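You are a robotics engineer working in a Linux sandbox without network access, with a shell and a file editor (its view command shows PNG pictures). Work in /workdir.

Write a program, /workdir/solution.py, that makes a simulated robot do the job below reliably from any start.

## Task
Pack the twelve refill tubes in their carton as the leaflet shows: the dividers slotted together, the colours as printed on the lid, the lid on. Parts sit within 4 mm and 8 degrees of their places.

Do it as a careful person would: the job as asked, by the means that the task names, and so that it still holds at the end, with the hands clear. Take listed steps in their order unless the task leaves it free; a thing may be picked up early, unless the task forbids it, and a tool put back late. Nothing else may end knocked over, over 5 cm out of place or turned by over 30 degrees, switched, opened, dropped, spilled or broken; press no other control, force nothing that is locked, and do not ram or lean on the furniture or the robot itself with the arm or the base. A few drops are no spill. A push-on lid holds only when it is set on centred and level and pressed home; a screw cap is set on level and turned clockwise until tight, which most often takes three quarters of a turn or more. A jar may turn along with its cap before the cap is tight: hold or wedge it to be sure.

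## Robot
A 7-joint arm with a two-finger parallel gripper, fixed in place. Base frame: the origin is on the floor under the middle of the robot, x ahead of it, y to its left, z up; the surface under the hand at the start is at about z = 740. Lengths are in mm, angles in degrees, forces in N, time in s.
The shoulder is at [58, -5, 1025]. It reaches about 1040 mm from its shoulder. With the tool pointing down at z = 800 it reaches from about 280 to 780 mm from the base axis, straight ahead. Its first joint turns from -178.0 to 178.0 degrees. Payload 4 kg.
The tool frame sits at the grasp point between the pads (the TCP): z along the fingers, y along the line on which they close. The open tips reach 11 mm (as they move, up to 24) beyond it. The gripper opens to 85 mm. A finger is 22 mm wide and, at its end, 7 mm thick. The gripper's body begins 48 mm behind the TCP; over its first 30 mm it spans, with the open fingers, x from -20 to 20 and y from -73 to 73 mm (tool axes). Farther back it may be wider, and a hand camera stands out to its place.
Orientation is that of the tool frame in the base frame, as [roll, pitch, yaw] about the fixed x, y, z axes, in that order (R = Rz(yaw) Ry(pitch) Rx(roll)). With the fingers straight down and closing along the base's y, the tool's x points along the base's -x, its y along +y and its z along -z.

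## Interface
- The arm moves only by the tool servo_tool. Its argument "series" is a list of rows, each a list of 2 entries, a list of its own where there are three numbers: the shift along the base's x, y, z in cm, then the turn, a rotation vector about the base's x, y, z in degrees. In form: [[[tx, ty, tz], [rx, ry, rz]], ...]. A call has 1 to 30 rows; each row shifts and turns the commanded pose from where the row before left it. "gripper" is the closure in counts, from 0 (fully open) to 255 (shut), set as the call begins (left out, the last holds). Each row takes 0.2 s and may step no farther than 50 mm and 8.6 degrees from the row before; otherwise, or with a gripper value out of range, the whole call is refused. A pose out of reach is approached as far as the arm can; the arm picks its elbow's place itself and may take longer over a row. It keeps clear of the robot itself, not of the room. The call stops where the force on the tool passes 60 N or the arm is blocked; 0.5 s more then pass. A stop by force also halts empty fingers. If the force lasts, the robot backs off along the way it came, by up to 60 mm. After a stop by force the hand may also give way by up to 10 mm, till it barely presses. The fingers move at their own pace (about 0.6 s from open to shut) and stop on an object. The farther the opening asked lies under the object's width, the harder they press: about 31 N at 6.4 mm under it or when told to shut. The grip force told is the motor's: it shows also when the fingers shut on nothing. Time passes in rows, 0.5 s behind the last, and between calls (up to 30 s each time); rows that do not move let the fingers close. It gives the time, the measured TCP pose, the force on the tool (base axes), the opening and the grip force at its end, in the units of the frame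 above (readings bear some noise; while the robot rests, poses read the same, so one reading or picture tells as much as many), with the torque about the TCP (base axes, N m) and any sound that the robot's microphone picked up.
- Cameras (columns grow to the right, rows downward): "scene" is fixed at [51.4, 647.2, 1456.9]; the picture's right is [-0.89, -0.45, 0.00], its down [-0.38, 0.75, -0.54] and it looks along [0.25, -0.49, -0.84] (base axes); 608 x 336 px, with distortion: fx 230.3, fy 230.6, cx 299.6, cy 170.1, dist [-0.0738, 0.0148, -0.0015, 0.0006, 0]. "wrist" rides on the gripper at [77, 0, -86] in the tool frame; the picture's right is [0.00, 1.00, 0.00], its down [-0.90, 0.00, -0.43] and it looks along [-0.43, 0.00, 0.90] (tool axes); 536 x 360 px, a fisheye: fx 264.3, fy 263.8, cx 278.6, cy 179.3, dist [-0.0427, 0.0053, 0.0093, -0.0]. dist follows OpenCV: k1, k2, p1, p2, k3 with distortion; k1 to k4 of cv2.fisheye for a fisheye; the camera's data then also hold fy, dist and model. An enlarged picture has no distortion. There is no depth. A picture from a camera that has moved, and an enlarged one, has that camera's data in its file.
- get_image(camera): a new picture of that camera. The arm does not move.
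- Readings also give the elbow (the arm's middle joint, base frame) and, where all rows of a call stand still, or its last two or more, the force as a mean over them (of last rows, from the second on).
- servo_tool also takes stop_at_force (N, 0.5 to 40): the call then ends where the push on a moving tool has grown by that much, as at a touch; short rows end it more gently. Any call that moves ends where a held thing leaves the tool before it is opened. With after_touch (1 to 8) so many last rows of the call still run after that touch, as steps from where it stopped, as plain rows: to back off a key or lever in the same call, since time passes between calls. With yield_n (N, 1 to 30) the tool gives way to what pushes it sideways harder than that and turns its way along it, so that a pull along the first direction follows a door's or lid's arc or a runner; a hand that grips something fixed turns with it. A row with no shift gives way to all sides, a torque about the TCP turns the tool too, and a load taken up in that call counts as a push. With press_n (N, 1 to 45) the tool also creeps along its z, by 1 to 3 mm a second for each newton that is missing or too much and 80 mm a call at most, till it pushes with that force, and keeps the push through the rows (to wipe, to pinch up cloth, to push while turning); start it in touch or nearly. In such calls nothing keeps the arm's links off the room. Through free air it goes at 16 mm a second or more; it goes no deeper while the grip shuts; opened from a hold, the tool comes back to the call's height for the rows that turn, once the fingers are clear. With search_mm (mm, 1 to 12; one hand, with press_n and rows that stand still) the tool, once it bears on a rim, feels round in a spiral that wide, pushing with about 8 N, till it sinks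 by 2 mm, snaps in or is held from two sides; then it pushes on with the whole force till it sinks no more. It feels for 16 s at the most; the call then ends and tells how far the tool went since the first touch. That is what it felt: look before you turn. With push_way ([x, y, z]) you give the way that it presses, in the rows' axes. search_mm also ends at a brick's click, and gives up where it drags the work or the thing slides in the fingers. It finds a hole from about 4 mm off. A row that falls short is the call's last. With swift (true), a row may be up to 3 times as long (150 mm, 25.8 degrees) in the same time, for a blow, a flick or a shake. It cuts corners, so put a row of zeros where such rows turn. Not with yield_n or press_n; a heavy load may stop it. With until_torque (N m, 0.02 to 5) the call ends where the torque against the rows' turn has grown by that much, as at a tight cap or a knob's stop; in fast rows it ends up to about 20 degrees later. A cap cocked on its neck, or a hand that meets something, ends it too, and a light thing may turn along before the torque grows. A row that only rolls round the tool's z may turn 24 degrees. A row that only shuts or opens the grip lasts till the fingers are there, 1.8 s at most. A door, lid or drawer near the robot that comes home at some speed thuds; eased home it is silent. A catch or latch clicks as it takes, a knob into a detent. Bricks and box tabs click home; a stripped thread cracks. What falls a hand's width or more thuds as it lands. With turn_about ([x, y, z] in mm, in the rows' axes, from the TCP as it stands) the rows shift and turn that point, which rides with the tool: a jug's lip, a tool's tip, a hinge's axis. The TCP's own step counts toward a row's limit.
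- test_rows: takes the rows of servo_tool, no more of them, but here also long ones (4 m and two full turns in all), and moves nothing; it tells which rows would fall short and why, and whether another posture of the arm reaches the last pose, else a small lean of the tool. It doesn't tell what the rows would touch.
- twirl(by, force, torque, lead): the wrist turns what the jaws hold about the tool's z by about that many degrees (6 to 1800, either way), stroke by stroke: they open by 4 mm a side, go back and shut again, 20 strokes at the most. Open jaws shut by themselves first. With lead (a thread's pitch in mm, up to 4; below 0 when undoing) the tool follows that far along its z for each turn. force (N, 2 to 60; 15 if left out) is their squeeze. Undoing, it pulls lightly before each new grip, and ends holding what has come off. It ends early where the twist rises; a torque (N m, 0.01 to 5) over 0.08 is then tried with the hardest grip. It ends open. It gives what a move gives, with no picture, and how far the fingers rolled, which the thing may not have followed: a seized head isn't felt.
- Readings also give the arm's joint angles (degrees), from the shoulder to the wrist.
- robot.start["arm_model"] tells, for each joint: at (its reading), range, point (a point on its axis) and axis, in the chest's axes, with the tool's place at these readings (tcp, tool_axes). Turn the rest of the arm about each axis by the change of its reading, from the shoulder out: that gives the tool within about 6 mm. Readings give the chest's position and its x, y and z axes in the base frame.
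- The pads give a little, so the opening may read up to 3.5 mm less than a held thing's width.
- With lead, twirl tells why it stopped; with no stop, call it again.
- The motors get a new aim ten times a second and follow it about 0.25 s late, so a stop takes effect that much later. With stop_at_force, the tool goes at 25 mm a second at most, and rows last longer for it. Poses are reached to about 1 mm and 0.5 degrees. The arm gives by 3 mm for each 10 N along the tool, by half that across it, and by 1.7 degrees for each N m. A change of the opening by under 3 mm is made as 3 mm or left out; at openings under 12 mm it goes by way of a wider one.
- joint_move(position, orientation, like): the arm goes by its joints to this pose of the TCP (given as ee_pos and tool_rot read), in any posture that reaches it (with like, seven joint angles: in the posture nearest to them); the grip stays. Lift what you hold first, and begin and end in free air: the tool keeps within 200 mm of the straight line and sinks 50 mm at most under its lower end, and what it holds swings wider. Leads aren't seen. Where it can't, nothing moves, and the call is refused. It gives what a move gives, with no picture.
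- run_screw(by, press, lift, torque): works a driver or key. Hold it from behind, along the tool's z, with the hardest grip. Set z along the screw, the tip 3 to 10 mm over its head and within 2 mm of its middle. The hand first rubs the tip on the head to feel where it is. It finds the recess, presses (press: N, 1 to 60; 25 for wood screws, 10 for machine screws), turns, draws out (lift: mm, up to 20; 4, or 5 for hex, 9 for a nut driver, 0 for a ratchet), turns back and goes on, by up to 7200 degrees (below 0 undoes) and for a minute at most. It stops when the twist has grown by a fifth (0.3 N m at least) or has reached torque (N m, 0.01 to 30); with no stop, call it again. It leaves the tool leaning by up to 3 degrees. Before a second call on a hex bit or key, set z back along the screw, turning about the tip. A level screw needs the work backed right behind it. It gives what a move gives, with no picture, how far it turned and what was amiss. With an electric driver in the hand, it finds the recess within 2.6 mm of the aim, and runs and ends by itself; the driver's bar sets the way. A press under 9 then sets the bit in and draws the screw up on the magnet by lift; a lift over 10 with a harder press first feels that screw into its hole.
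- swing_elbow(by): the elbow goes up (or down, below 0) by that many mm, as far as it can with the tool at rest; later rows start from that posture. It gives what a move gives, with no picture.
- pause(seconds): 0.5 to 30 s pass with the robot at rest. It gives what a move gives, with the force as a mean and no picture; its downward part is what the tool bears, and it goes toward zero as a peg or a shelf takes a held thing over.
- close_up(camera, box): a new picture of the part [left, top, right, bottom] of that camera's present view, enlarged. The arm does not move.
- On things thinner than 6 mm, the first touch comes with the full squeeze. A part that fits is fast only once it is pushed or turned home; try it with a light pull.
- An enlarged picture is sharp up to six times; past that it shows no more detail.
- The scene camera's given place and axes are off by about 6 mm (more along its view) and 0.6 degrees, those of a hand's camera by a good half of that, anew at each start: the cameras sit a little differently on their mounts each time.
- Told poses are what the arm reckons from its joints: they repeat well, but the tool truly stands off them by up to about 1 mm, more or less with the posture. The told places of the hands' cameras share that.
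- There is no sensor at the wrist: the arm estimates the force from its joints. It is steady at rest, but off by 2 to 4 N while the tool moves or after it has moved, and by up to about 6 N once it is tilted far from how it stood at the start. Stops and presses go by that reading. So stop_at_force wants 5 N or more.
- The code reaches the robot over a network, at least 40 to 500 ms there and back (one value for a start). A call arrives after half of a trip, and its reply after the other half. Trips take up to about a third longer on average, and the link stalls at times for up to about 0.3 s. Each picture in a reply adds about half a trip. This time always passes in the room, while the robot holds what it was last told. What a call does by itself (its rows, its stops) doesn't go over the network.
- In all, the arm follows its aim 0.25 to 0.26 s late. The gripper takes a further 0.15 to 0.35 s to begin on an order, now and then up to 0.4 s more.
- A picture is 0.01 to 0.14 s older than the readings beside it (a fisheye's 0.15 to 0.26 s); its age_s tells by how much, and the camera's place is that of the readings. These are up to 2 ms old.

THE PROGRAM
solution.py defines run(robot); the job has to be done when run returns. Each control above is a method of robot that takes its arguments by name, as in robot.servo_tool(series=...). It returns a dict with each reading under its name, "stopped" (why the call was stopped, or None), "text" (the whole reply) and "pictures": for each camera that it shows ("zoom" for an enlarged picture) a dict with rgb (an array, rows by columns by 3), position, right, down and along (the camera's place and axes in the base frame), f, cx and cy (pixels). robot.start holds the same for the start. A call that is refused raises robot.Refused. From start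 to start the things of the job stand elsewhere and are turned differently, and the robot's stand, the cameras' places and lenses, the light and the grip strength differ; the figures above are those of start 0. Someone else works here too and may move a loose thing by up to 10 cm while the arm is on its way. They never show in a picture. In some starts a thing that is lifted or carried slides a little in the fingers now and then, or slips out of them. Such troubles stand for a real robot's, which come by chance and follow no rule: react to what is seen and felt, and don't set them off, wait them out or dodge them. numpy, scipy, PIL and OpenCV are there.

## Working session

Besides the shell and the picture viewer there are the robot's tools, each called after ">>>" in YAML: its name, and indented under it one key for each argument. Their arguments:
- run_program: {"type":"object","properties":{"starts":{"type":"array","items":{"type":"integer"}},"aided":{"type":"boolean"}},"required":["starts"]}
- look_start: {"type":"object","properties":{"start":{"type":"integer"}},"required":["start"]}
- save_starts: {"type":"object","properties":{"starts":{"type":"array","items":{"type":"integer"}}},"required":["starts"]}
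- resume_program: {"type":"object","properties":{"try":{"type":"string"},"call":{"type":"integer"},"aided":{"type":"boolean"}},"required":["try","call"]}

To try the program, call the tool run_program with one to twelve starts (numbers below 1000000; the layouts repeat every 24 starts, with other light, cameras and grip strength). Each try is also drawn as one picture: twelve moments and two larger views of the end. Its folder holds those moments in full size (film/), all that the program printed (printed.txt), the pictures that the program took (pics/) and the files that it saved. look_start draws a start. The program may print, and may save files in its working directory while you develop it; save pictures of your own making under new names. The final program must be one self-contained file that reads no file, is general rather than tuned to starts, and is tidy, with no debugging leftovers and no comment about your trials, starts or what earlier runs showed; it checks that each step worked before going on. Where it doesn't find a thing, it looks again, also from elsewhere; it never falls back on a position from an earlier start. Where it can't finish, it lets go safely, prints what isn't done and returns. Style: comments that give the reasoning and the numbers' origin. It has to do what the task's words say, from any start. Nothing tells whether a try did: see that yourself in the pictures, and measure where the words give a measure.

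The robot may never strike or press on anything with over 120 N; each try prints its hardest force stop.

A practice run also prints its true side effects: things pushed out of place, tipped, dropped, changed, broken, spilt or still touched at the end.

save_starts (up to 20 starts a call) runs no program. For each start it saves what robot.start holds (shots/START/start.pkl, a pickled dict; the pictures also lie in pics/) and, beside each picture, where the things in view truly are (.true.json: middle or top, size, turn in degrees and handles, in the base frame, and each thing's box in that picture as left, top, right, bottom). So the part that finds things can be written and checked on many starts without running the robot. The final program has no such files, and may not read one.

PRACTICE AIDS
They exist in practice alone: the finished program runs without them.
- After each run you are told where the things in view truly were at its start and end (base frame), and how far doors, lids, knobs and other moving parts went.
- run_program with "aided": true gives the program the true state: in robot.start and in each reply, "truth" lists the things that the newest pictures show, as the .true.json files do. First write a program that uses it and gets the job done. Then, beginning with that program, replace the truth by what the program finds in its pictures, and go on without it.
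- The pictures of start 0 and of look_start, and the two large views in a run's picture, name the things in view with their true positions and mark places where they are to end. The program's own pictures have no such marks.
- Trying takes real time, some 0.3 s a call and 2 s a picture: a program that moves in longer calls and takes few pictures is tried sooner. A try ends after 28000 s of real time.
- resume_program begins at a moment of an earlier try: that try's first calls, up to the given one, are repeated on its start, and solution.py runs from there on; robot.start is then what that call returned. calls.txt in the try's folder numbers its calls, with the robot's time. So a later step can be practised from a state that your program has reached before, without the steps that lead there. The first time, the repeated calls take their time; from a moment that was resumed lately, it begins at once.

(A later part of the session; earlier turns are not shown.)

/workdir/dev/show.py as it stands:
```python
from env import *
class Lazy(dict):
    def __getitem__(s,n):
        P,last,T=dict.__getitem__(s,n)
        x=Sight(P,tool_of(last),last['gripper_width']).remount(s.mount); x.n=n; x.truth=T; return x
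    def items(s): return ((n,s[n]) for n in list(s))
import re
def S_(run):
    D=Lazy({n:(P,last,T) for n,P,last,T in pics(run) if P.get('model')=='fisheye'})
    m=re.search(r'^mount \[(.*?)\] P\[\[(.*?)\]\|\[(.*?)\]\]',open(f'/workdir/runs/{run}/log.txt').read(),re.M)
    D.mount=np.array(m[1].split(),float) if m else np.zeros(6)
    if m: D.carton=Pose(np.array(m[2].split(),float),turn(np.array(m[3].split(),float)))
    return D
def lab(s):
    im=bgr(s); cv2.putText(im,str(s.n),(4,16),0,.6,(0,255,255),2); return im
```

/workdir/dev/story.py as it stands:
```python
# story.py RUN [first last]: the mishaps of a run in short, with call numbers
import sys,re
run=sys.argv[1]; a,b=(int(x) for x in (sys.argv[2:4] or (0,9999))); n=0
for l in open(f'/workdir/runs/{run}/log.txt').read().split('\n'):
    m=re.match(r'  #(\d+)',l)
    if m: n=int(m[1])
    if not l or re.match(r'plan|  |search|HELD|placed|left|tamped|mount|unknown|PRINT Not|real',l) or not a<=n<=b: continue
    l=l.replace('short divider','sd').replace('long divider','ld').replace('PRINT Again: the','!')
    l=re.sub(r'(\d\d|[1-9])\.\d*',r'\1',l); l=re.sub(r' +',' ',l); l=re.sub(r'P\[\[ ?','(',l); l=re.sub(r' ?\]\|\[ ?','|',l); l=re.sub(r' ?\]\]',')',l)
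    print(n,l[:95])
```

>>> run_program:
  starts: [200,201,202,203,204,205,206,207,208,209,212,216]
  aided: true

```text
start 200: the program ran to its end; ended at 651 s after 254 calls; force stops 0; side effects: none; picture: runs/074_start200/film.png
truly, at the start (base frame, mm): tube carton middle [406.0, 492.0, 775.0], turned -45.0 degrees; short divider middle [80.0, 635.0, 770.0], turned 19.0 degrees; short divider middle [91.0, 605.0, 770.0], turned 19.0 degrees; short divider middle [102.0, 575.0, 770.0], turned 19.0 degrees; short divider middle [112.0, 545.0, 770.0], turned 19.0 degrees; short divider middle [123.0, 515.0, 770.0], turned 19.0 degrees; long divider middle [184.0, 671.0, 770.0], turned -47.0 degrees; red refill tube middle [505.0, 546.0, 770.0], turned 155.0 degrees; blue refill tube middle [504.0, 147.0, 770.0], turned 178.0 degrees; yellow refill tube middle [307.0, 419.0, 770.0], turned -172.0 degrees; yellow refill tube middle [601.0, 75.0, 770.0], turned -77.0 degrees; red refill tube middle [259.0, 377.0, 770.0], turned 58.0 degrees; blue refill tube middle [679.0, 284.0, 770.0], turned 156.0 degrees; blue refill tube middle [438.0, 301.0, 770.0], turned -49.0 degrees; red refill tube middle [586.0, 284.0, 770.0], turned 18.0 degrees; yellow refill tube middle [532.0, 234.0, 770.0], turned 8.0 degrees
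truly, at the end (base frame, mm): tube carton middle [416.0, 491.0, 775.0], turned -46.0 degrees; short divider middle [386.0, 523.0, 763.0], turned 44.0 degrees; short divider middle [416.0, 490.0, 763.0], turned 44.0 degrees; short divider middle [478.0, 428.0, 763.0], turned 44.0 degrees; short divider middle [355.0, 554.0, 763.0], turned -136.0 degrees; short divider middle [446.0, 459.0, 763.0], turned 44.0 degrees; long divider middle [184.0, 671.0, 770.0], turned -47.0 degrees; red refill tube middle [505.0, 546.0, 770.0], turned 155.0 degrees; blue refill tube middle [504.0, 147.0, 770.0], turned 178.0 degrees; yellow refill tube middle [307.0, 419.0, 770.0], turned -172.0 degrees; yellow refill tube middle [601.0, 75.0, 770.0], turned -77.0 degrees; red refill tube middle [259.0, 377.0, 770.0], turned 58.0 degrees; blue refill tube middle [679.0, 284.0, 770.0], turned 156.0 degrees; blue refill tube middle [438.0, 301.0, 770.0], turned -49.0 degrees; red refill tube middle [586.0, 284.0, 770.0], turned 18.0 degrees; yellow refill tube middle [532.0, 234.0, 770.0], turned 8.0 degrees
5 lines; ['Stopped (Impasse): RECOVERED [1, 1, 1, 1, 1, 0] tipped 1']

start 201: the program ran to its end; ended at 957 s after 358 calls; force stops 0; side effects: none; picture: runs/074_start201/film.png
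truly, at the start (base frame, mm): tube carton middle [446.0, 541.0, 775.0], turned -50.0 degrees; short divider middle [81.0, 624.0, 770.0], turned 68.0 degrees; short divider middle [111.0, 612.0, 770.0], turned 68.0 degrees; short divider middle [140.0, 601.0, 770.0], turned 68.0 degrees; short divider middle [170.0, 589.0, 770.0], turned 68.0 degrees; short divider middle [200.0, 577.0, 770.0], turned 68.0 degrees; long divider middle [205.0, 703.0, 770.0], turned -39.0 degrees; red refill tube middle [659.0, 211.0, 770.0], turned -43.0 degrees; blue refill tube middle [652.0, 322.0, 770.0], turned 125.0 degrees; yellow refill tube middle [659.0, 421.0, 770.0], turned 164.0 degrees; yellow refill tube middle [714.0, 253.0, 770.0], turned -100.0 degrees; red refill tube middle [395.0, 404.0, 770.0], turned 138.0 degrees; blue refill tube middle [308.0, 363.0, 770.0], turned -62.0 degrees; blue refill tube middle [540.0, 328.0, 770.0], turned -38.0 degrees; red refill tube middle [562.0, 130.0, 770.0], turned 16.0 degrees; yellow refill tube middle [423.0, 275.0, 770.0], turned -98.0 degrees
truly, at the end (base frame, mm): tube carton middle [447.0, 542.0, 775.0], turned -51.0 degrees; short divider middle [80.0, 628.0, 770.0], turned 71.0 degrees; short divider middle [111.0, 618.0, 770.0], turned 71.0 degrees; short divider middle [475.0, 508.0, 763.0], turned 40.0 degrees; short divider middle [503.0, 474.0, 763.0], turned 39.0 degrees; short divider middle [447.0, 541.0, 763.0], turned 39.0 degrees; long divider middle [205.0, 703.0, 770.0], turned -39.0 degrees; red refill tube middle [659.0, 211.0, 770.0], turned -43.0 degrees; blue refill tube middle [652.0, 322.0, 770.0], turned 125.0 degrees; yellow refill tube middle [659.0, 421.0, 770.0], turned 164.0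 degrees; yellow refill tube middle [714.0, 253.0, 770.0], turned -100.0 degrees; red refill tube middle [395.0, 404.0, 770.0], turned 138.0 degrees; blue refill tube middle [308.0, 363.0, 770.0], turned -62.0 degrees; blue refill tube middle [540.0, 328.0, 770.0], turned -38.0 degrees; red refill tube middle [567.0, 150.0, 770.0], turned 17.0 degrees; yellow refill tube middle [423.0, 275.0, 770.0], turned -98.0 degrees
7 lines; ['Stopped (Impasse): RECOVERED [1, 1, 1, 0, 0, 0] tipped 1']

start 202: the program ran to its end; ended at 462 s after 211 calls; force stops 0; side effects: none; picture: runs/074_start202/film.png
truly, at the start (base frame, mm): tube carton middle [413.0, 473.0, 775.0], turned -105.0 degrees; short divider middle [33.0, 642.0, 770.0], turned 42.0 degrees; short divider middle [54.0, 618.0, 770.0], turned 42.0 degrees; short divider middle [76.0, 594.0, 770.0], turned 42.0 degrees; short divider middle [97.0, 571.0, 770.0], turned 42.0 degrees; short divider middle [119.0, 547.0, 770.0], turned 42.0 degrees; long divider middle [166.0, 666.0, 770.0], turned -43.0 degrees; red refill tube middle [299.0, 320.0, 770.0], turned 80.0 degrees; blue refill tube middle [709.0, 213.0, 770.0], turned 106.0 degrees; yellow refill tube middle [543.0, 216.0, 770.0], turned 20.0 degrees; yellow refill tube middle [615.0, 397.0, 770.0], turned 38.0 degrees; red refill tube middle [795.0, 380.0, 770.0], turned 4.0 degrees; blue refill tube middle [557.0, 371.0, 770.0], turned 109.0 degrees; blue refill tube middle [743.0, 72.0, 770.0], turned 174.0 degrees; red refill tube middle [603.0, 170.0, 770.0], turned -21.0 degrees; yellow refill tube middle [729.0, 291.0, 770.0], turned 77.0 degrees
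truly, at the end (base frame, mm): tube carton middle [410.0, 473.0, 775.0], turned -106.0 degrees; short divider middle [435.0, 557.0, 763.0], turned 164.0 degrees; short divider middle [423.0, 515.0, 763.0], turned -16.0 degrees; short divider middle [411.0, 473.0, 763.0], turned -16.0 degrees; short divider middle [398.0, 430.0, 763.0], turned -16.0 degrees; short divider middle [386.0, 388.0, 763.0], turned -16.0 degrees; long divider middle [166.0, 666.0, 770.0], turned -43.0 degrees; red refill tube middle [299.0, 320.0, 770.0], turned 80.0 degrees; blue refill tube middle [709.0, 213.0, 770.0], turned 106.0 degrees; yellow refill tube middle [543.0, 216.0, 770.0], turned 20.0 degrees; yellow refill tube middle [615.0, 397.0, 770.0], turned 38.0 degrees; red refill tube middle [795.0, 380.0, 770.0], turned 4.0 degrees; blue refill tube middle [557.0, 371.0, 770.0], turned 109.0 degrees; red refill tube middle [603.0, 170.0, 770.0], turned -21.0 degrees; yellow refill tube middle [729.0, 291.0, 770.0], turned 77.0 degrees; yellow refill tube middle [448.0, 224.0, 770.0], turned 161.0 degrees
3 lines; ['Stopped (Impasse): RECOVERED [1, 1, 1, 1, 1, 0] tipped 0']

start 203: the program ran to its end; ended at 861 s after 310 calls; force stops 0; side effects: none; picture: runs/074_start203/film.png
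truly, at the start (base frame, mm): tube carton middle [359.0, 405.0, 775.0], turned -46.0 degrees; short divider middle [-40.0, 571.0, 770.0], turned 43.0 degrees; short divider middle [-18.0, 548.0, 770.0], turned 43.0 degrees; short divider middle [4.0, 525.0, 770.0], turned 43.0 degrees; short divider middle [26.0, 501.0, 770.0], turned 43.0 degrees; short divider middle [48.0, 478.0, 770.0], turned 43.0 degrees; long divider middle [62.0, 602.0, 770.0], turned -40.0 degrees; red refill tube middle [523.0, 139.0, 770.0], turned -174.0 degrees; blue refill tube middle [319.0, 210.0, 770.0], turned -31.0 degrees; yellow refill tube middle [224.0, 407.0, 770.0], turned -45.0 degrees; yellow refill tube middle [515.0, 16.0, 770.0], turned -4.0 degrees; red refill tube middle [613.0, 219.0, 770.0], turned -86.0 degrees; blue refill tube middle [274.0, 255.0, 770.0], turned 50.0 degrees; blue refill tube middle [464.0, 448.0, 770.0], turned -12.0 degrees; red refill tube middle [517.0, 238.0, 770.0], turned -114.0 degrees; yellow refill tube middle [644.0, 289.0, 770.0], turned -138.0 degrees
truly, at the end (base frame, mm): tube carton middle [360.0, 406.0, 775.0], turned -46.0 degrees; short divider middle [-33.0, 552.0, 770.0], turned 44.0 degrees; short divider middle [-11.0, 529.0, 770.0], turned 44.0 degrees; short divider middle [11.0, 506.0, 770.0], turned 44.0 degrees; short divider middle [390.0, 375.0, 763.0], turned -136.0 degrees; short divider middle [421.0, 343.0, 763.0], turned 44.0 degrees; long divider middle [62.0, 602.0, 770.0], turned -40.0 degrees; red refill tube middle [523.0, 139.0, 770.0], turned -174.0 degrees; blue refill tube middle [319.0, 210.0, 770.0], turned -31.0 degrees; yellow refill tube middle [224.0, 407.0, 770.0], turned -45.0 degrees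; yellow refill tube middle [515.0, 16.0, 770.0], turned -4.0 degrees; red refill tube middle [613.0, 218.0, 770.0], turned -85.0 degrees; blue refill tube middle [274.0, 255.0, 770.0], turned 50.0 degrees; blue refill tube middle [405.0, 522.0, 770.0], turned -14.0 degrees; red refill tube middle [517.0, 238.0, 770.0], turned -114.0 degrees; yellow refill tube middle [644.0, 289.0, 770.0], turned -138.0 degrees
6 lines; ['Stopped (Impasse): RECOVERED [1, 1, 0, 0, 0, 0] tipped 2']

start 204: the program ran to its end; ended at 998 s after 424 calls; force stops 0; side effects: none; picture: runs/074_start204/film.png
truly, at the start (base frame, mm): tube carton middle [437.0, 413.0, 775.0], turned -47.0 degrees; short divider middle [94.0, 551.0, 770.0], turned 34.0 degrees; short divider middle [112.0, 525.0, 770.0], turned 34.0 degrees; short divider middle [130.0, 498.0, 770.0], turned 34.0 degrees; short divider middle [148.0, 472.0, 770.0], turned 34.0 degrees; short divider middle [166.0, 445.0, 770.0], turned 34.0 degrees; long divider middle [185.0, 601.0, 770.0], turned -47.0 degrees; red refill tube middle [448.0, 561.0, 770.0], turned -65.0 degrees; blue refill tube middle [593.0, 261.0, 770.0], turned 108.0 degrees; yellow refill tube middle [236.0, 325.0, 770.0], turned -115.0 degrees; yellow refill tube middle [784.0, 88.0, 770.0], turned -166.0 degrees; red refill tube middle [621.0, 190.0, 770.0], turned 14.0 degrees; blue refill tube middle [539.0, 483.0, 770.0], turned 68.0 degrees; blue refill tube middle [370.0, 199.0, 770.0], turned -25.0 degrees; red refill tube middle [619.0, 400.0, 770.0], turned 35.0 degrees; yellow refill tube middle [274.0, 437.0, 770.0], turned 172.0 degrees
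truly, at the end (base frame, mm): tube carton middle [437.0, 412.0, 775.0], turned -47.0 degrees; short divider middle [95.0, 550.0, 770.0], turned 34.0 degrees; short divider middle [113.0, 523.0, 770.0], turned 34.0 degrees; short divider middle [395.0, 446.0, 801.0], turned 41.0 degrees; short divider middle [645.0, 83.0, 760.0], turned 0.0 degrees; short divider middle [645.0, -18.0, 760.0], turned 0.0 degrees; long divider middle [185.0, 601.0, 770.0], turned -47.0 degrees; red refill tube middle [448.0, 561.0, 770.0], turned -65.0 degrees; blue refill tube middle [593.0, 261.0, 770.0], turned 108.0 degrees; yellow refill tube middle [236.0, 325.0, 770.0], turned -115.0 degrees; yellow refill tube middle [784.0, 88.0, 770.0], turned -166.0 degrees; red refill tube middle [621.0, 190.0, 770.0], turned 14.0 degrees; blue refill tube middle [539.0, 483.0, 770.0], turned 68.0 degrees; blue refill tube middle [370.0, 199.0, 770.0], turned -25.0 degrees; red refill tube middle [619.0, 400.0, 770.0], turned 35.0 degrees; yellow refill tube middle [274.0, 437.0, 770.0], turned 172.0 degrees
4 lines; ['Stopped (Impasse): LIMIT']

start 205: the program ran to its end; ended at 1085 s after 424 calls; force stops 0; side effects: none; picture: runs/074_start205/film.png
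truly, at the start (base frame, mm): tube carton middle [346.0, 582.0, 775.0], turned -54.0 degrees; short divider middle [-80.0, 689.0, 770.0], turned 42.0 degrees; short divider middle [-59.0, 665.0, 770.0], turned 42.0 degrees; short divider middle [-37.0, 641.0, 770.0], turned 42.0 degrees; short divider middle [-16.0, 617.0, 770.0], turned 42.0 degrees; short divider middle [5.0, 593.0, 770.0], turned 42.0 degrees; long divider middle [85.0, 656.0, 770.0], turned -34.0 degrees; red refill tube middle [363.0, 388.0, 770.0], turned -134.0 degrees; blue refill tube middle [389.0, 323.0, 770.0], turned -52.0 degrees; yellow refill tube middle [691.0, 411.0, 770.0], turned -17.0 degrees; yellow refill tube middle [533.0, 130.0, 770.0], turned -84.0 degrees; red refill tube middle [588.0, 404.0, 770.0], turned 161.0 degrees; blue refill tube middle [478.0, 424.0, 770.0], turned 93.0 degrees; blue refill tube middle [651.0, 289.0, 770.0], turned 32.0 degrees; red refill tube middle [247.0, 341.0, 770.0], turned -151.0 degrees; yellow refill tube middle [467.0, 212.0, 770.0], turned 130.0 degrees
truly, at the end (base frame, mm): tube carton middle [348.0, 581.0, 775.0], turned -55.0 degrees; short divider middle [-80.0, 688.0, 770.0], turned 42.0 degrees; short divider middle [633.0, 128.0, 741.0], turned -81.0 degrees; short divider middle [322.0, 617.0, 763.0], turned 35.0 degrees; short divider middle [548.0, 297.0, 760.0], turned 30.0 degrees; short divider middle [386.0, 514.0, 800.0], turned 36.0 degrees; long divider middle [85.0, 656.0, 770.0], turned -34.0 degrees; red refill tube middle [363.0, 388.0, 770.0], turned -134.0 degrees; blue refill tube middle [389.0, 323.0, 770.0], turned -52.0 degrees; yellow refill tube middle [691.0, 411.0, 770.0], turned -17.0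 degrees; yellow refill tube middle [533.0, 130.0, 770.0], turned -84.0 degrees; red refill tube middle [588.0, 404.0, 770.0], turned 161.0 degrees; blue refill tube middle [478.0, 424.0, 770.0], turned 93.0 degrees; blue refill tube middle [651.0, 289.0, 770.0], turned 32.0 degrees; red refill tube middle [247.0, 341.0, 770.0], turned -151.0 degrees; yellow refill tube middle [467.0, 212.0, 770.0], turned 130.0 degrees
5 lines; ['Stopped (Impasse): LIMIT']

start 206: the program ran to its end; ended at 612 s after 260 calls; force stops 0; side effects: none; picture: runs/074_start206/film.png
truly, at the start (base frame, mm): tube carton middle [721.0, 186.0, 775.0], turned -91.0 degrees; short divider middle [487.0, 587.0, 770.0], turned 3.0 degrees; short divider middle [489.0, 555.0, 770.0], turned 3.0 degrees; short divider middle [491.0, 523.0, 770.0], turned 3.0 degrees; short divider middle [492.0, 491.0, 770.0], turned 3.0 degrees; short divider middle [494.0, 459.0, 770.0], turned 3.0 degrees; long divider middle [586.0, 448.0, 770.0], turned -90.0 degrees; red refill tube middle [578.0, -54.0, 770.0], turned 88.0 degrees; blue refill tube middle [706.0, -193.0, 770.0], turned 60.0 degrees; yellow refill tube middle [591.0, 117.0, 770.0], turned 24.0 degrees; yellow refill tube middle [669.0, 12.0, 770.0], turned -81.0 degrees; red refill tube middle [444.0, 45.0, 770.0], turned 86.0 degrees; blue refill tube middle [570.0, -315.0, 770.0], turned 133.0 degrees; blue refill tube middle [502.0, -130.0, 770.0], turned 98.0 degrees; red refill tube middle [590.0, 23.0, 770.0], turned -179.0 degrees; yellow refill tube middle [632.0, -241.0, 770.0], turned -31.0 degrees
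truly, at the end (base frame, mm): tube carton middle [721.0, 184.0, 775.0], turned -91.0 degrees; short divider middle [487.0, 587.0, 770.0], turned 3.0 degrees; short divider middle [489.0, 555.0, 770.0], turned 3.0 degrees; short divider middle [720.0, 139.0, 763.0], turned 180.0 degrees; short divider middle [722.0, 183.0, 763.0], turned -1.0 degrees; short divider middle [721.0, 95.0, 763.0], turned -1.0 degrees; long divider middle [586.0, 448.0, 770.0], turned -90.0 degrees; red refill tube middle [578.0, -54.0, 770.0], turned 88.0 degrees; blue refill tube middle [706.0, -193.0, 770.0], turned 60.0 degrees; yellow refill tube middle [591.0, 117.0, 770.0], turned 24.0 degrees; yellow refill tube middle [669.0, 12.0, 770.0], turned -81.0 degrees; red refill tube middle [444.0, 45.0, 770.0], turned 86.0 degrees; blue refill tube middle [570.0, -315.0, 770.0], turned 133.0 degrees; blue refill tube middle [502.0, -130.0, 770.0], turned 98.0 degrees; red refill tube middle [590.0, 23.0, 770.0], turned -179.0 degrees; yellow refill tube middle [633.0, -241.0, 770.0], turned -31.0 degrees
5 lines; ['Stopped (Impasse): RECOVERED [1, 1, 1, 0, 0, 0] tipped 1']

start 207: the program ran to its end; ended at 1019 s after 423 calls; force stops 0; side effects: none; picture: runs/074_start207/film.png
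truly, at the start (base frame, mm): tube carton middle [335.0, 505.0, 775.0], turned -42.0 degrees; short divider middle [17.0, 572.0, 770.0], turned 54.0 degrees; short divider middle [43.0, 553.0, 770.0], turned 54.0 degrees; short divider middle [69.0, 534.0, 770.0], turned 54.0 degrees; short divider middle [95.0, 516.0, 770.0], turned 54.0 degrees; short divider middle [121.0, 497.0, 770.0], turned 54.0 degrees; long divider middle [53.0, 698.0, 770.0], turned -51.0 degrees; red refill tube middle [516.0, 379.0, 770.0], turned -107.0 degrees; blue refill tube middle [506.0, 189.0, 770.0], turned -67.0 degrees; yellow refill tube middle [653.0, 143.0, 770.0], turned 50.0 degrees; yellow refill tube middle [488.0, 323.0, 770.0], turned 125.0 degrees; red refill tube middle [265.0, 417.0, 770.0], turned -11.0 degrees; blue refill tube middle [243.0, 303.0, 770.0], turned 138.0 degrees; blue refill tube middle [496.0, 485.0, 770.0], turned -11.0 degrees; red refill tube middle [640.0, 309.0, 770.0], turned 20.0 degrees; yellow refill tube middle [383.0, 306.0, 770.0], turned -160.0 degrees
truly, at the end (base frame, mm): tube carton middle [335.0, 507.0, 775.0], turned -42.0 degrees; short divider middle [252.0, 569.0, 793.0], turned 48.0 degrees; short divider middle [569.0, 249.0, 760.0], turned 30.0 degrees; short divider middle [307.0, 349.0, 760.0], turned 60.0 degrees; short divider middle [526.0, 28.0, 760.0], turned 0.0 degrees; short divider middle [405.0, 209.0, 760.0], turned 30.0 degrees; long divider middle [53.0, 698.0, 770.0], turned -51.0 degrees; red refill tube middle [516.0, 379.0, 770.0], turned -107.0 degrees; blue refill tube middle [506.0, 189.0, 770.0], turned -67.0 degrees; yellow refill tube middle [653.0, 143.0, 770.0], turned 50.0 degrees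; yellow refill tube middle [488.0, 323.0, 770.0], turned 125.0 degrees; red refill tube middle [265.0, 417.0, 770.0], turned -11.0 degrees; blue refill tube middle [243.0, 303.0, 770.0], turned 138.0 degrees; red refill tube middle [640.0, 309.0, 770.0], turned 20.0 degrees; yellow refill tube middle [383.0, 306.0, 770.0], turned -160.0 degrees; yellow refill tube middle [424.0, 100.0, 770.0], turned 132.0 degrees
4 lines; ['Stopped (Impasse): LIMIT']

start 208: the program ran to its end; ended at 339 s after 151 calls; force stops 0; side effects: none; picture: runs/074_start208/film.png
truly, at the start (base frame, mm): tube carton middle [375.0, 480.0, 775.0], turned -46.0 degrees; short divider middle [54.0, 593.0, 770.0], turned 42.0 degrees; short divider middle [75.0, 569.0, 770.0], turned 42.0 degrees; short divider middle [97.0, 545.0, 770.0], turned 42.0 degrees; short divider middle [118.0, 521.0, 770.0], turned 42.0 degrees; short divider middle [139.0, 497.0, 770.0], turned 42.0 degrees; long divider middle [131.0, 652.0, 770.0], turned -42.0 degrees; red refill tube middle [645.0, 237.0, 770.0], turned -66.0 degrees; blue refill tube middle [782.0, 315.0, 770.0], turned -132.0 degrees; yellow refill tube middle [578.0, 406.0, 770.0], turned -174.0 degrees; yellow refill tube middle [329.0, 315.0, 770.0], turned 90.0 degrees; red refill tube middle [562.0, 15.0, 770.0], turned -152.0 degrees; blue refill tube middle [514.0, 491.0, 770.0], turned -52.0 degrees; blue refill tube middle [286.0, 366.0, 770.0], turned 101.0 degrees; red refill tube middle [697.0, 206.0, 770.0], turned 142.0 degrees; yellow refill tube middle [560.0, 166.0, 770.0], turned -125.0 degrees
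truly, at the end (base frame, mm): tube carton middle [377.0, 480.0, 775.0], turned -46.0 degrees; short divider middle [346.0, 511.0, 763.0], turned 45.0 degrees; short divider middle [377.0, 479.0, 766.0], turned 44.0 degrees; short divider middle [408.0, 448.0, 766.0], turned 44.0 degrees; short divider middle [438.0, 417.0, 763.0], turned 44.0 degrees; short divider middle [392.0, 467.0, 744.0], turned -21.0 degrees; long divider middle [131.0, 652.0, 770.0], turned -42.0 degrees; red refill tube middle [645.0, 237.0, 770.0], turned -66.0 degrees; blue refill tube middle [782.0, 315.0, 770.0], turned -132.0 degrees; yellow refill tube middle [578.0, 406.0, 770.0], turned -174.0 degrees; yellow refill tube middle [329.0, 315.0, 770.0], turned 90.0 degrees; red refill tube middle [562.0, 15.0, 770.0], turned -152.0 degrees; blue refill tube middle [514.0, 491.0, 770.0], turned -52.0 degrees; blue refill tube middle [286.0, 366.0, 770.0], turned 101.0 degrees; red refill tube middle [697.0, 206.0, 770.0], turned 142.0 degrees; yellow refill tube middle [560.0, 166.0, 770.0], turned -125.0 degrees
3 lines; ['Stopped (Impasse): there is no way to take the short divider']

start 209: the program ran to its end; ended at 341 s after 135 calls; force stops 0; side effects: none; picture: runs/074_start209/film.png
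truly, at the start (base frame, mm): tube carton middle [392.0, 527.0, 775.0], turned 50.0 degrees; short divider middle [80.0, 633.0, 770.0], turned 45.0 degrees; short divider middle [103.0, 610.0, 770.0], turned 45.0 degrees; short divider middle [125.0, 587.0, 770.0], turned 45.0 degrees; short divider middle [148.0, 565.0, 770.0], turned 45.0 degrees; short divider middle [170.0, 542.0, 770.0], turned 45.0 degrees; long divider middle [171.0, 684.0, 770.0], turned -44.0 degrees; red refill tube middle [564.0, 515.0, 770.0], turned 135.0 degrees; blue refill tube middle [501.0, 414.0, 770.0], turned 130.0 degrees; yellow refill tube middle [565.0, 375.0, 770.0], turned 31.0 degrees; yellow refill tube middle [496.0, 189.0, 770.0], turned -34.0 degrees; red refill tube middle [546.0, 288.0, 770.0], turned 29.0 degrees; blue refill tube middle [396.0, 261.0, 770.0], turned 172.0 degrees; blue refill tube middle [655.0, 227.0, 770.0], turned 19.0 degrees; red refill tube middle [437.0, 216.0, 770.0], turned 1.0 degrees; yellow refill tube middle [320.0, 346.0, 770.0], turned -12.0 degrees
truly, at the end (base frame, mm): tube carton middle [392.0, 527.0, 775.0], turned 50.0 degrees; short divider middle [81.0, 632.0, 770.0], turned 45.0 degrees; short divider middle [103.0, 610.0, 770.0], turned 44.0 degrees; short divider middle [391.0, 528.0, 763.0], turned 140.0 degrees; short divider middle [364.0, 494.0, 763.0], turned 140.0 degrees; short divider middle [334.0, 461.0, 763.0], turned 140.0 degrees; long divider middle [171.0, 684.0, 770.0], turned -44.0 degrees; red refill tube middle [564.0, 515.0, 770.0], turned 135.0 degrees; blue refill tube middle [501.0, 414.0, 770.0], turned 130.0 degrees; yellow refill tube middle [565.0, 375.0, 770.0], turned 31.0 degrees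; yellow refill tube middle [496.0, 189.0, 770.0], turned -34.0 degrees; red refill tube middle [546.0, 288.0, 770.0], turned 29.0 degrees; blue refill tube middle [396.0, 261.0, 770.0], turned 172.0 degrees; blue refill tube middle [655.0, 227.0, 770.0], turned 19.0 degrees; red refill tube middle [437.0, 216.0, 770.0], turned 1.0 degrees; yellow refill tube middle [320.0, 346.0, 770.0], turned -12.0 degrees
3 lines; ['Stopped (Impasse): RECOVERED [1, 1, 1, 0, 0, 0] tipped 0']

start 212: the program ran to its end; ended at 1013 s after 424 calls; force stops 0; side effects: none; picture: runs/074_start212/film.png
truly, at the start (base frame, mm): tube carton middle [240.0, 387.0, 775.0], turned -126.0 degrees; short divider middle [40.0, 524.0, 770.0], turned 40.0 degrees; short divider middle [61.0, 500.0, 770.0], turned 40.0 degrees; short divider middle [81.0, 475.0, 770.0], turned 40.0 degrees; short divider middle [102.0, 451.0, 770.0], turned 40.0 degrees; short divider middle [123.0, 426.0, 770.0], turned 40.0 degrees; long divider middle [111.0, 594.0, 770.0], turned -51.0 degrees; red refill tube middle [376.0, 218.0, 770.0], turned 116.0 degrees; blue refill tube middle [452.0, 72.0, 770.0], turned 170.0 degrees; yellow refill tube middle [546.0, 261.0, 770.0], turned 90.0 degrees; yellow refill tube middle [429.0, 256.0, 770.0], turned -148.0 degrees; red refill tube middle [520.0, 342.0, 770.0], turned 32.0 degrees; blue refill tube middle [456.0, 474.0, 770.0], turned -164.0 degrees; blue refill tube middle [433.0, 143.0, 770.0], turned -85.0 degrees; red refill tube middle [575.0, 149.0, 770.0], turned -17.0 degrees; yellow refill tube middle [311.0, 297.0, 770.0], turned 82.0 degrees
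truly, at the end (base frame, mm): tube carton middle [239.0, 388.0, 775.0], turned -126.0 degrees; short divider middle [293.0, 462.0, 762.0], turned 102.0 degrees; short divider middle [391.0, 424.0, 760.0], turned 60.0 degrees; short divider middle [-69.0, 584.0, 760.0], turned 90.0 degrees; short divider middle [-46.0, 585.0, 741.0], turned 90.0 degrees; short divider middle [571.0, 25.0, 760.0], turned 0.0 degrees; long divider middle [111.0, 594.0, 770.0], turned -51.0 degrees; red refill tube middle [376.0, 218.0, 770.0], turned 116.0 degrees; blue refill tube middle [452.0, 72.0, 770.0], turned 170.0 degrees; yellow refill tube middle [546.0, 261.0, 770.0], turned 90.0 degrees; yellow refill tube middle [429.0, 256.0, 770.0], turned -148.0 degrees; red refill tube middle [520.0, 342.0, 770.0], turned 32.0 degrees; blue refill tube middle [456.0, 474.0, 770.0], turned -164.0 degrees; blue refill tube middle [433.0, 143.0, 770.0], turned -85.0 degrees; red refill tube middle [575.0, 149.0, 770.0], turned -17.0 degrees; yellow refill tube middle [311.0, 297.0, 770.0], turned 82.0 degrees
4 lines; ['Stopped (Impasse): LIMIT']

start 216: the program ran to its end; ended at 1101 s after 427 calls; force stops 0; side effects: none; picture: runs/074_start216/film.png
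truly, at the start (base frame, mm): tube carton middle [468.0, 501.0, 775.0], turned -47.0 degrees; short divider middle [149.0, 510.0, 770.0], turned 64.0 degrees; short divider middle [177.0, 496.0, 770.0], turned 64.0 degrees; short divider middle [206.0, 482.0, 770.0], turned 64.0 degrees; short divider middle [235.0, 468.0, 770.0], turned 64.0 degrees; short divider middle [264.0, 454.0, 770.0], turned 64.0 degrees; long divider middle [201.0, 640.0, 770.0], turned -45.0 degrees; red refill tube middle [595.0, 362.0, 770.0], turned 30.0 degrees; blue refill tube middle [668.0, 13.0, 770.0], turned -82.0 degrees; yellow refill tube middle [827.0, 397.0, 770.0], turned -45.0 degrees; yellow refill tube middle [441.0, 320.0, 770.0], turned -85.0 degrees; red refill tube middle [409.0, 391.0, 770.0], turned 156.0 degrees; blue refill tube middle [716.0, 138.0, 770.0], turned 23.0 degrees; blue refill tube middle [560.0, 216.0, 770.0], turned -140.0 degrees; red refill tube middle [499.0, 112.0, 770.0], turned 149.0 degrees; yellow refill tube middle [333.0, 312.0, 770.0], turned 88.0 degrees
truly, at the end (base frame, mm): tube carton middle [468.0, 498.0, 775.0], turned -47.0 degrees; short divider middle [438.0, 530.0, 763.0], turned 43.0 degrees; short divider middle [468.0, 498.0, 763.0], turned 43.0 degrees; short divider middle [529.0, 435.0, 763.0], turned 43.0 degrees; short divider middle [313.0, 486.0, 741.0], turned -43.0 degrees; short divider middle [499.0, 466.0, 763.0], turned 43.0 degrees; long divider middle [201.0, 640.0, 770.0], turned -45.0 degrees; red refill tube middle [595.0, 362.0, 770.0], turned 30.0 degrees; blue refill tube middle [668.0, 13.0, 770.0], turned -82.0 degrees; yellow refill tube middle [827.0, 397.0, 770.0], turned -45.0 degrees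; yellow refill tube middle [441.0, 320.0, 770.0], turned -85.0 degrees; red refill tube middle [409.0, 391.0, 770.0], turned 156.0 degrees; blue refill tube middle [717.0, 139.0, 770.0], turned 23.0 degrees; blue refill tube middle [560.0, 216.0, 770.0], turned -140.0 degrees; red refill tube middle [499.0, 112.0, 770.0], turned 149.0 degrees; yellow refill tube middle [333.0, 312.0, 770.0], turned 88.0 degrees
7 lines; ['Stopped (Impasse): LIMIT']
```

```bash
cd /workdir/dev; for s in 204 205 207 208 212 216; do echo "== $s"; python3 story.py 074_start$s | grep -v "hunt\|has left\|way fault" | awk '/DROP/{f=1} f' | cut -c1-150 | head -32; done
```

```text
== 204
61 DROP sd -0.00
63 ! sd slipped out of the fingers
78 fallen (420 360 784|-4 -7 134) [39 30 8 14] [64 70 22 33] 0.44
121 fallen (422 332 778|33 -13 -45) [46 34 3 3] [70 72 18 18] 0.70
131 fallen (447 466 790|19 -9 -46) [32 24 9 1] [49 24 17 13] 0.53
140 fallen (388 401 800|7 7 -49) [22 19 5 9] [48 41 22 16] 0.57
164 fallen (443 340 794|-2 -4 133) [30 15 4 14] [48 48 22 22] 0.53
172 fallen (432 483 788|23 -12 -45) [26 24 7 2] [54 24 11 10] 0.12
181 fallen (390 393 788|10 -13 127) [17 14 2 14] [39 36 11 22] 0.65
209 fallen (422 332 779|32 -13 -45) [46 31 4 2] [70 72 18 18] 0.71
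244 fallen (426 353 782|5 -3 -45) [50 26 9 12] [69 72 33 28] 0.11
252 fallen (451 473 810|-9 4 -46) [62 42 7 5] [62 72 22 33] -0.20
276 fallen (448 464 789|-12 -33 130) [25 24 4 11] [49 24 9 16] 0.31
311 fallen (427 365 811|0.3 -11 -43) [19 10 9 11] [48 48 22 22] 0.48
320 fallen (358 410 783|32 -13 -45) [46 11 5 3] [48 48 11 11] 0.39
336 SET DOWN sd (645 -17 780|0. 0. 180) 0.00
351 SET DOWN sd (645 82 780|0. 0. 180) 0.00
358 pouring 9 [565 142 740] 135
361 ! carton was not where it had been seen
422 PRINT Stopped (Impasse): LIMIT
424 PRINT 4 lines; ['Stopped (Impasse): LIMIT']
== 205
77 DROP sd -0.00
79 ! sd slipped out of the fingers
93 fallen (350 472 785|26 -13 -53) [44 10 5 6] [48 22 11 22] 0.44
113 fallen (339 515 794|-12 -45 113) [16 5 5 16] [35 48 19 22] 0.49
130 fallen (346 660 785|31 -19 -52) [27 24 3 3] [52 24 4 6] 0.43
138 fallen (317 519 774|48 -23 -51) [68 18 5 7] [68 72 14 11] 0.43
146 fallen (327 504 774|22 -11 -53) [48 16 1 1] [48 24 11 11] 0.45
212 fallen (311 527 772|14 -5 -54) [44 4 18 19] [70 24 20 21] -0.86
314 SET DOWN sd (128 497 780|-0. -0. -90) 0.00
329 SET DOWN sd (548 297 780|-0. -0. -150) 0.00
344 SET DOWN sd (288 417 780|-0. -0. -120) 0.00
351 pouring 11 [628 176 740] 135
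363 SET DOWN carton (349 580 740|0. 0. 125) 0.00
371 ! sd may have lain hidden in the carton
388 fallen (613 125 743|66 -57 -65) [56 64 22 20] [64 72 24 25] 0.92
388 TAKE sd (288 417 780|-0. -0. -120) True
404 TAKE sd (128 496 780|0. 0. -90) True
413 ! sd slipped out of the fingers
422 PRINT Stopped (Impasse): LIMIT
424 PRINT 5 lines; ['Stopped (Impasse): LIMIT']
== 207
93 DROP sd -0.00
95 ! sd slipped out of the fingers
121 fallen (291 481 787|-6 -6 138) [34 22 4 9] [61 69 22 33] 0.75
148 fallen (294 481 794|5 -3 -42) [29 14 7 10] [48 48 22 22] 0.65
173 fallen (357 434 815|14 35 133) [ 7 48 3 3] [48 48 17 18] -0.46
189 fallen (316 471 812|-27 10 -41) [13 48 3 6] [48 48 17 17] -0.45
197 fallen (320 467 813|13 36 133) [15 48 2 4] [48 48 17 17] -0.56
206 fallen (309 469 796|1 -9 136) [21 9 17 9] [48 48 22 22] 0.80
222 fallen (324 489 775|44 107 100) [ 2 48 1 16] [48 48 18 19] -0.92
246 fallen (309 464 784|0.3 -5 136) [39 17 9 8] [48 48 22 22] 0.31
254 fallen (330 428 771|17 -6 -42) [48 9 10 4] [48 24 11 11] -0.92
273 fallen (331 428 794|28 -10 -41) [48 12 5 1] [48 48 14 14] 0.31
308 fallen (326 436 784|17 -6 -42) [48 14 0 1] [48 24 11 11] -1
316 fallen (323 470 819|16 43 132) [12 48 0 3] [48 48 19 19] -0.57
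334 fallen (366 484 811|35 -104 -91) [21 15 30 10] [46 57 30 22] 0.52
342 SET DOWN sd (405 207 779|-0. -0. -150) 0.00
357 SET DOWN sd (525 27 779|0. 0. 180) 0.00
372 SET DOWN sd (305 347 779|-0. -0. -120) 0.00
387 SET DOWN sd (565 247 779|-0. -0. -150) 0.00
394 pouring 11 [505 267 739] 135
397 ! carton was not where it had been seen
421 PRINT Stopped (Impasse): LIMIT
423 PRINT 4 lines; ['Stopped (Impasse): LIMIT']
== 208
30 DROP sd -60
32 ! sd slipped out of the fingers
46 fallen (386 399 785|-1 -7 134) [59 37 9 3] [69 72 32 31] 0.49
72 fallen (333 449 808|12 -6 -45) [44 17 0 7] [48 24 11 11] -0.22
81 fallen (338 452 791|5 -0.1 -46) [36 37 6 19] [66 63 22 33] 0.83
81 TAKE sd (120 520 790|0. 0. 41) True
101 TAKE sd (99 543 790|0. 0. 41) True
117 TAKE sd (77 567 790|0. 0. 41) True
133 TAKE sd (56 591 790|0. 0. 41) True
149 PRINT Stopped (Impasse): there is no way to take the sd
151 PRINT 3 lines; ['Stopped (Impasse): there is no way to take the sd']
== 212
94 DROP sd -60
96 ! sd slipped out of the fingers
124 fallen (289 359 790|70 35 46) [48 5 13 3] [48 48 19 19] 0.32
174 fallen (207 419 791|19 10 53) [24 48 5 8] [54 48 18 18] 0.48
182 fallen (276 476 760|82 43 41) [ 2 44 2 14] [59 48 21 21] 0.17
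204 fallen (247 475 790|19 7 54) [21 48 12 2] [72 48 18 15] -0.45
224 fallen (213 426 791|-13 23 -124) [20 48 7 7] [62 48 18 11] 0.31
256 fallen (205 416 790|19 10 53) [25 48 3 3] [55 48 18 18] 0.07
264 fallen (185 417 758|50 -97 -92) [48 3 11 11] [48 67 21 21] 0.08
272 fallen (212 429 787|14 7 53) [29 48 4 8] [48 48 19 19] -0.65
280 fallen (281 417 787|53 -104 -86) [ 6 48 1 7] [48 48 20 20] -0.19
302 fallen (245 472 790|-10 23 -123) [23 48 1 4] [72 48 17 18] 0.18
310 fallen (214 425 794|-16 31 -122) [18 48 9 3] [58 48 17 18] 0.21
318 SET DOWN sd (570 25 779|0. 0. 0.) 0.00
333 SET DOWN sd (-69 585 779|0. 0. 90) 0.00
348 SET DOWN sd (-69 585 779|0. 0. 90) 0.00
363 SET DOWN sd (390 425 779|0. 0. 60) 0.00
370 pouring 8 [490 204 739] 135
373 ! carton was not where it had been seen
393 fallen (-67 584 736|74 -74 -64) [ 0 66 25 23] [ 0 72 27 28] 0.87
405 fallen (194 403 784|10 7 53) [26 48 6 4] [48 48 21 21] -0.57
422 PRINT Stopped (Impasse): LIMIT
424 PRINT 4 lines; ['Stopped (Impasse): LIMIT']
== 216
46 DROP sd -90
48 ! sd slipped out of the fingers
62 fallen (441 477 783|15 32 134) [58 21 2 5] [72 61 20 19] 0.06
72 fallen (423 474 813|19 -14 -40) [19 48 6 15] [57 64 18 28] 0.68
72 shove (436 483 776|-149 56 -20) 33 (486 438 812|65 167 0.) (461 460 812|65 167 0.)
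77 ! sd could not be taken where it lay
91 fallen (444 475 783|21 30 135) [55 31 0 7] [72 68 18 23] -0.15
110 fallen (442 477 779|5 44 127) [51 27 5 5] [72 68 18 17] 0.31
118 fallen (421 475 812|18 -20 -42) [40 40 8 11] [67 63 18 24] 0.52
128 fallen (414 482 813|-17 -24 135) [19 39 13 10] [51 63 22 21] 0.48
153 fallen (428 456 770|30 -13 -45) [48 11 3 1] [48 24 11 11] 0.15
161 fallen (371 591 806|8 3 43) [34 25 4 4] [61 29 22 11] -0.09
170 fallen (449 456 809|17 -14 -43) [29 21 14 0] [47 46 22 11] 0.60
178 fallen (371 592 803|5 3 44) [35 24 5 6] [64 48 31 11] -0.09
186 fallen (371 591 804|8 1 44) [41 25 5 4] [57 29 22 11] -0.14
194 fallen (374 593 805|8 3 44) [40 24 3 5] [61 29 22 10] -0.01
203 fallen (429 470 821|16 -14 -43) [38 19 2 5] [48 48 22 22] 0.17
236 fallen (438 480 784|17 34 134) [43 18 4 11] [61 50 12 19] 0.47
277 fallen (432 474 806|15 -16 -43) [28 21 15 6] [48 48 22 22] 0.68
285 SET DOWN sd (342 442 780|-0. -0. -120) 0.00
292 pouring 19 [622 182 740 ] 135
304 SET DOWN carton (469 499 740|0. 0. 133) 0.00
312 ! sd could not be taken where it lay
330 fallen (709 116 738|22 121 112) [39 66 28 30] [48 72 32 31] 0.90
330 TAKE sd (342 441 780|-0. -0. -120) True
346 TAKE sd (695 79 742|89 -15 -15) False
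353 SET DOWN sd (144 528 769|40 25 60) 7
354 ! sd slipped out of the fingers
368 fallen (364 471 742|80 -36 -36) [68 0 21 27] [68 0 33 28] 0.74
368 TAKE sd (207 482 790|0. 0. 64) True
384 TAKE sd (178 496 790|0. 0. 64) True
400 TAKE sd (149 510 790|0. 0. 64) True
```

```bash
cd /workdir/dev; for s in 204 207 212 200 201 203 205 206 216; do echo "== $s"; grep -A8 "^pouring" ../runs/074_start$s/log.txt | grep "fit carton" | head -2 | cut -c1-150; done; python3 ends.py 074_start204:361,074_start207:397,074_start212:373,074_start205:354 >/dev/null; cat ends.py | head -20
```

```text
== 204
  fit carton [0.36 0.52 0.  ] [ 0.   0.  -0.5] [37 31  7  0] [37 33 24  0] False
== 207
  fit carton [ 1.27 -1.71  0.  ] [ 0.    0.   -0.61] [37 28  5  0] [37 33 24  0] False
== 212
  fit carton [-0.   -1.35  0.  ] [ 0.    0.   -0.26] [33 37  0  0] [33 37 24  0] False
== 200
  fit carton [-0.23 -0.89  0.  ] [ 0.    0.   -0.95] [38 32 14  0] [38 34 24  0] True
== 201
  fit carton [-0.68  0.38  0.  ] [0.   0.   0.07] [38 31  0 14] [38 34  0 24] True
== 203
  fit carton [2.13 0.33 0.  ] [ 0.    0.   -0.15] [33 35  9  0] [33 37 24  0] False
  fit carton [1.11 0.47 0.  ] [ 0.    0.   -0.35] [33 37 23  0] [33 37 24  0] True
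== 205
  fit carton [-2.06 -0.19  0.  ] [ 0.    0.   -0.03] [33 37  0 13] [33 37  0 24] True
== 206
  fit carton [-2.35  1.28  0.  ] [0.   0.   0.57] [36 33  0 24] [36 33  0 24] True
== 216
  fit carton [-0.71  0.71  0.  ] [ 0.    0.   -0.28] [32 36  0 21] [32 36  0 24] True
# ends.py RUN:CALL ...: the wrist pictures at or just before these calls
from show import *
ims=[]
for a in sys.argv[1:]:
    r,ns=a.split(':'); D=S_(r)
    for n in ns.split(','): ims.append(lab(D[max(m for m in D if m<=int(n))]))
sheet(ims,cols=3 if len(ims)!=4 else 2)Traceback (most recent call last):
  File "/workdir/dev/ends.py", line 5, in <module>
    r,ns=a.split(':'); D=S_(r)
    ^^^^
ValueError: too many values to unpack (expected 2)
```

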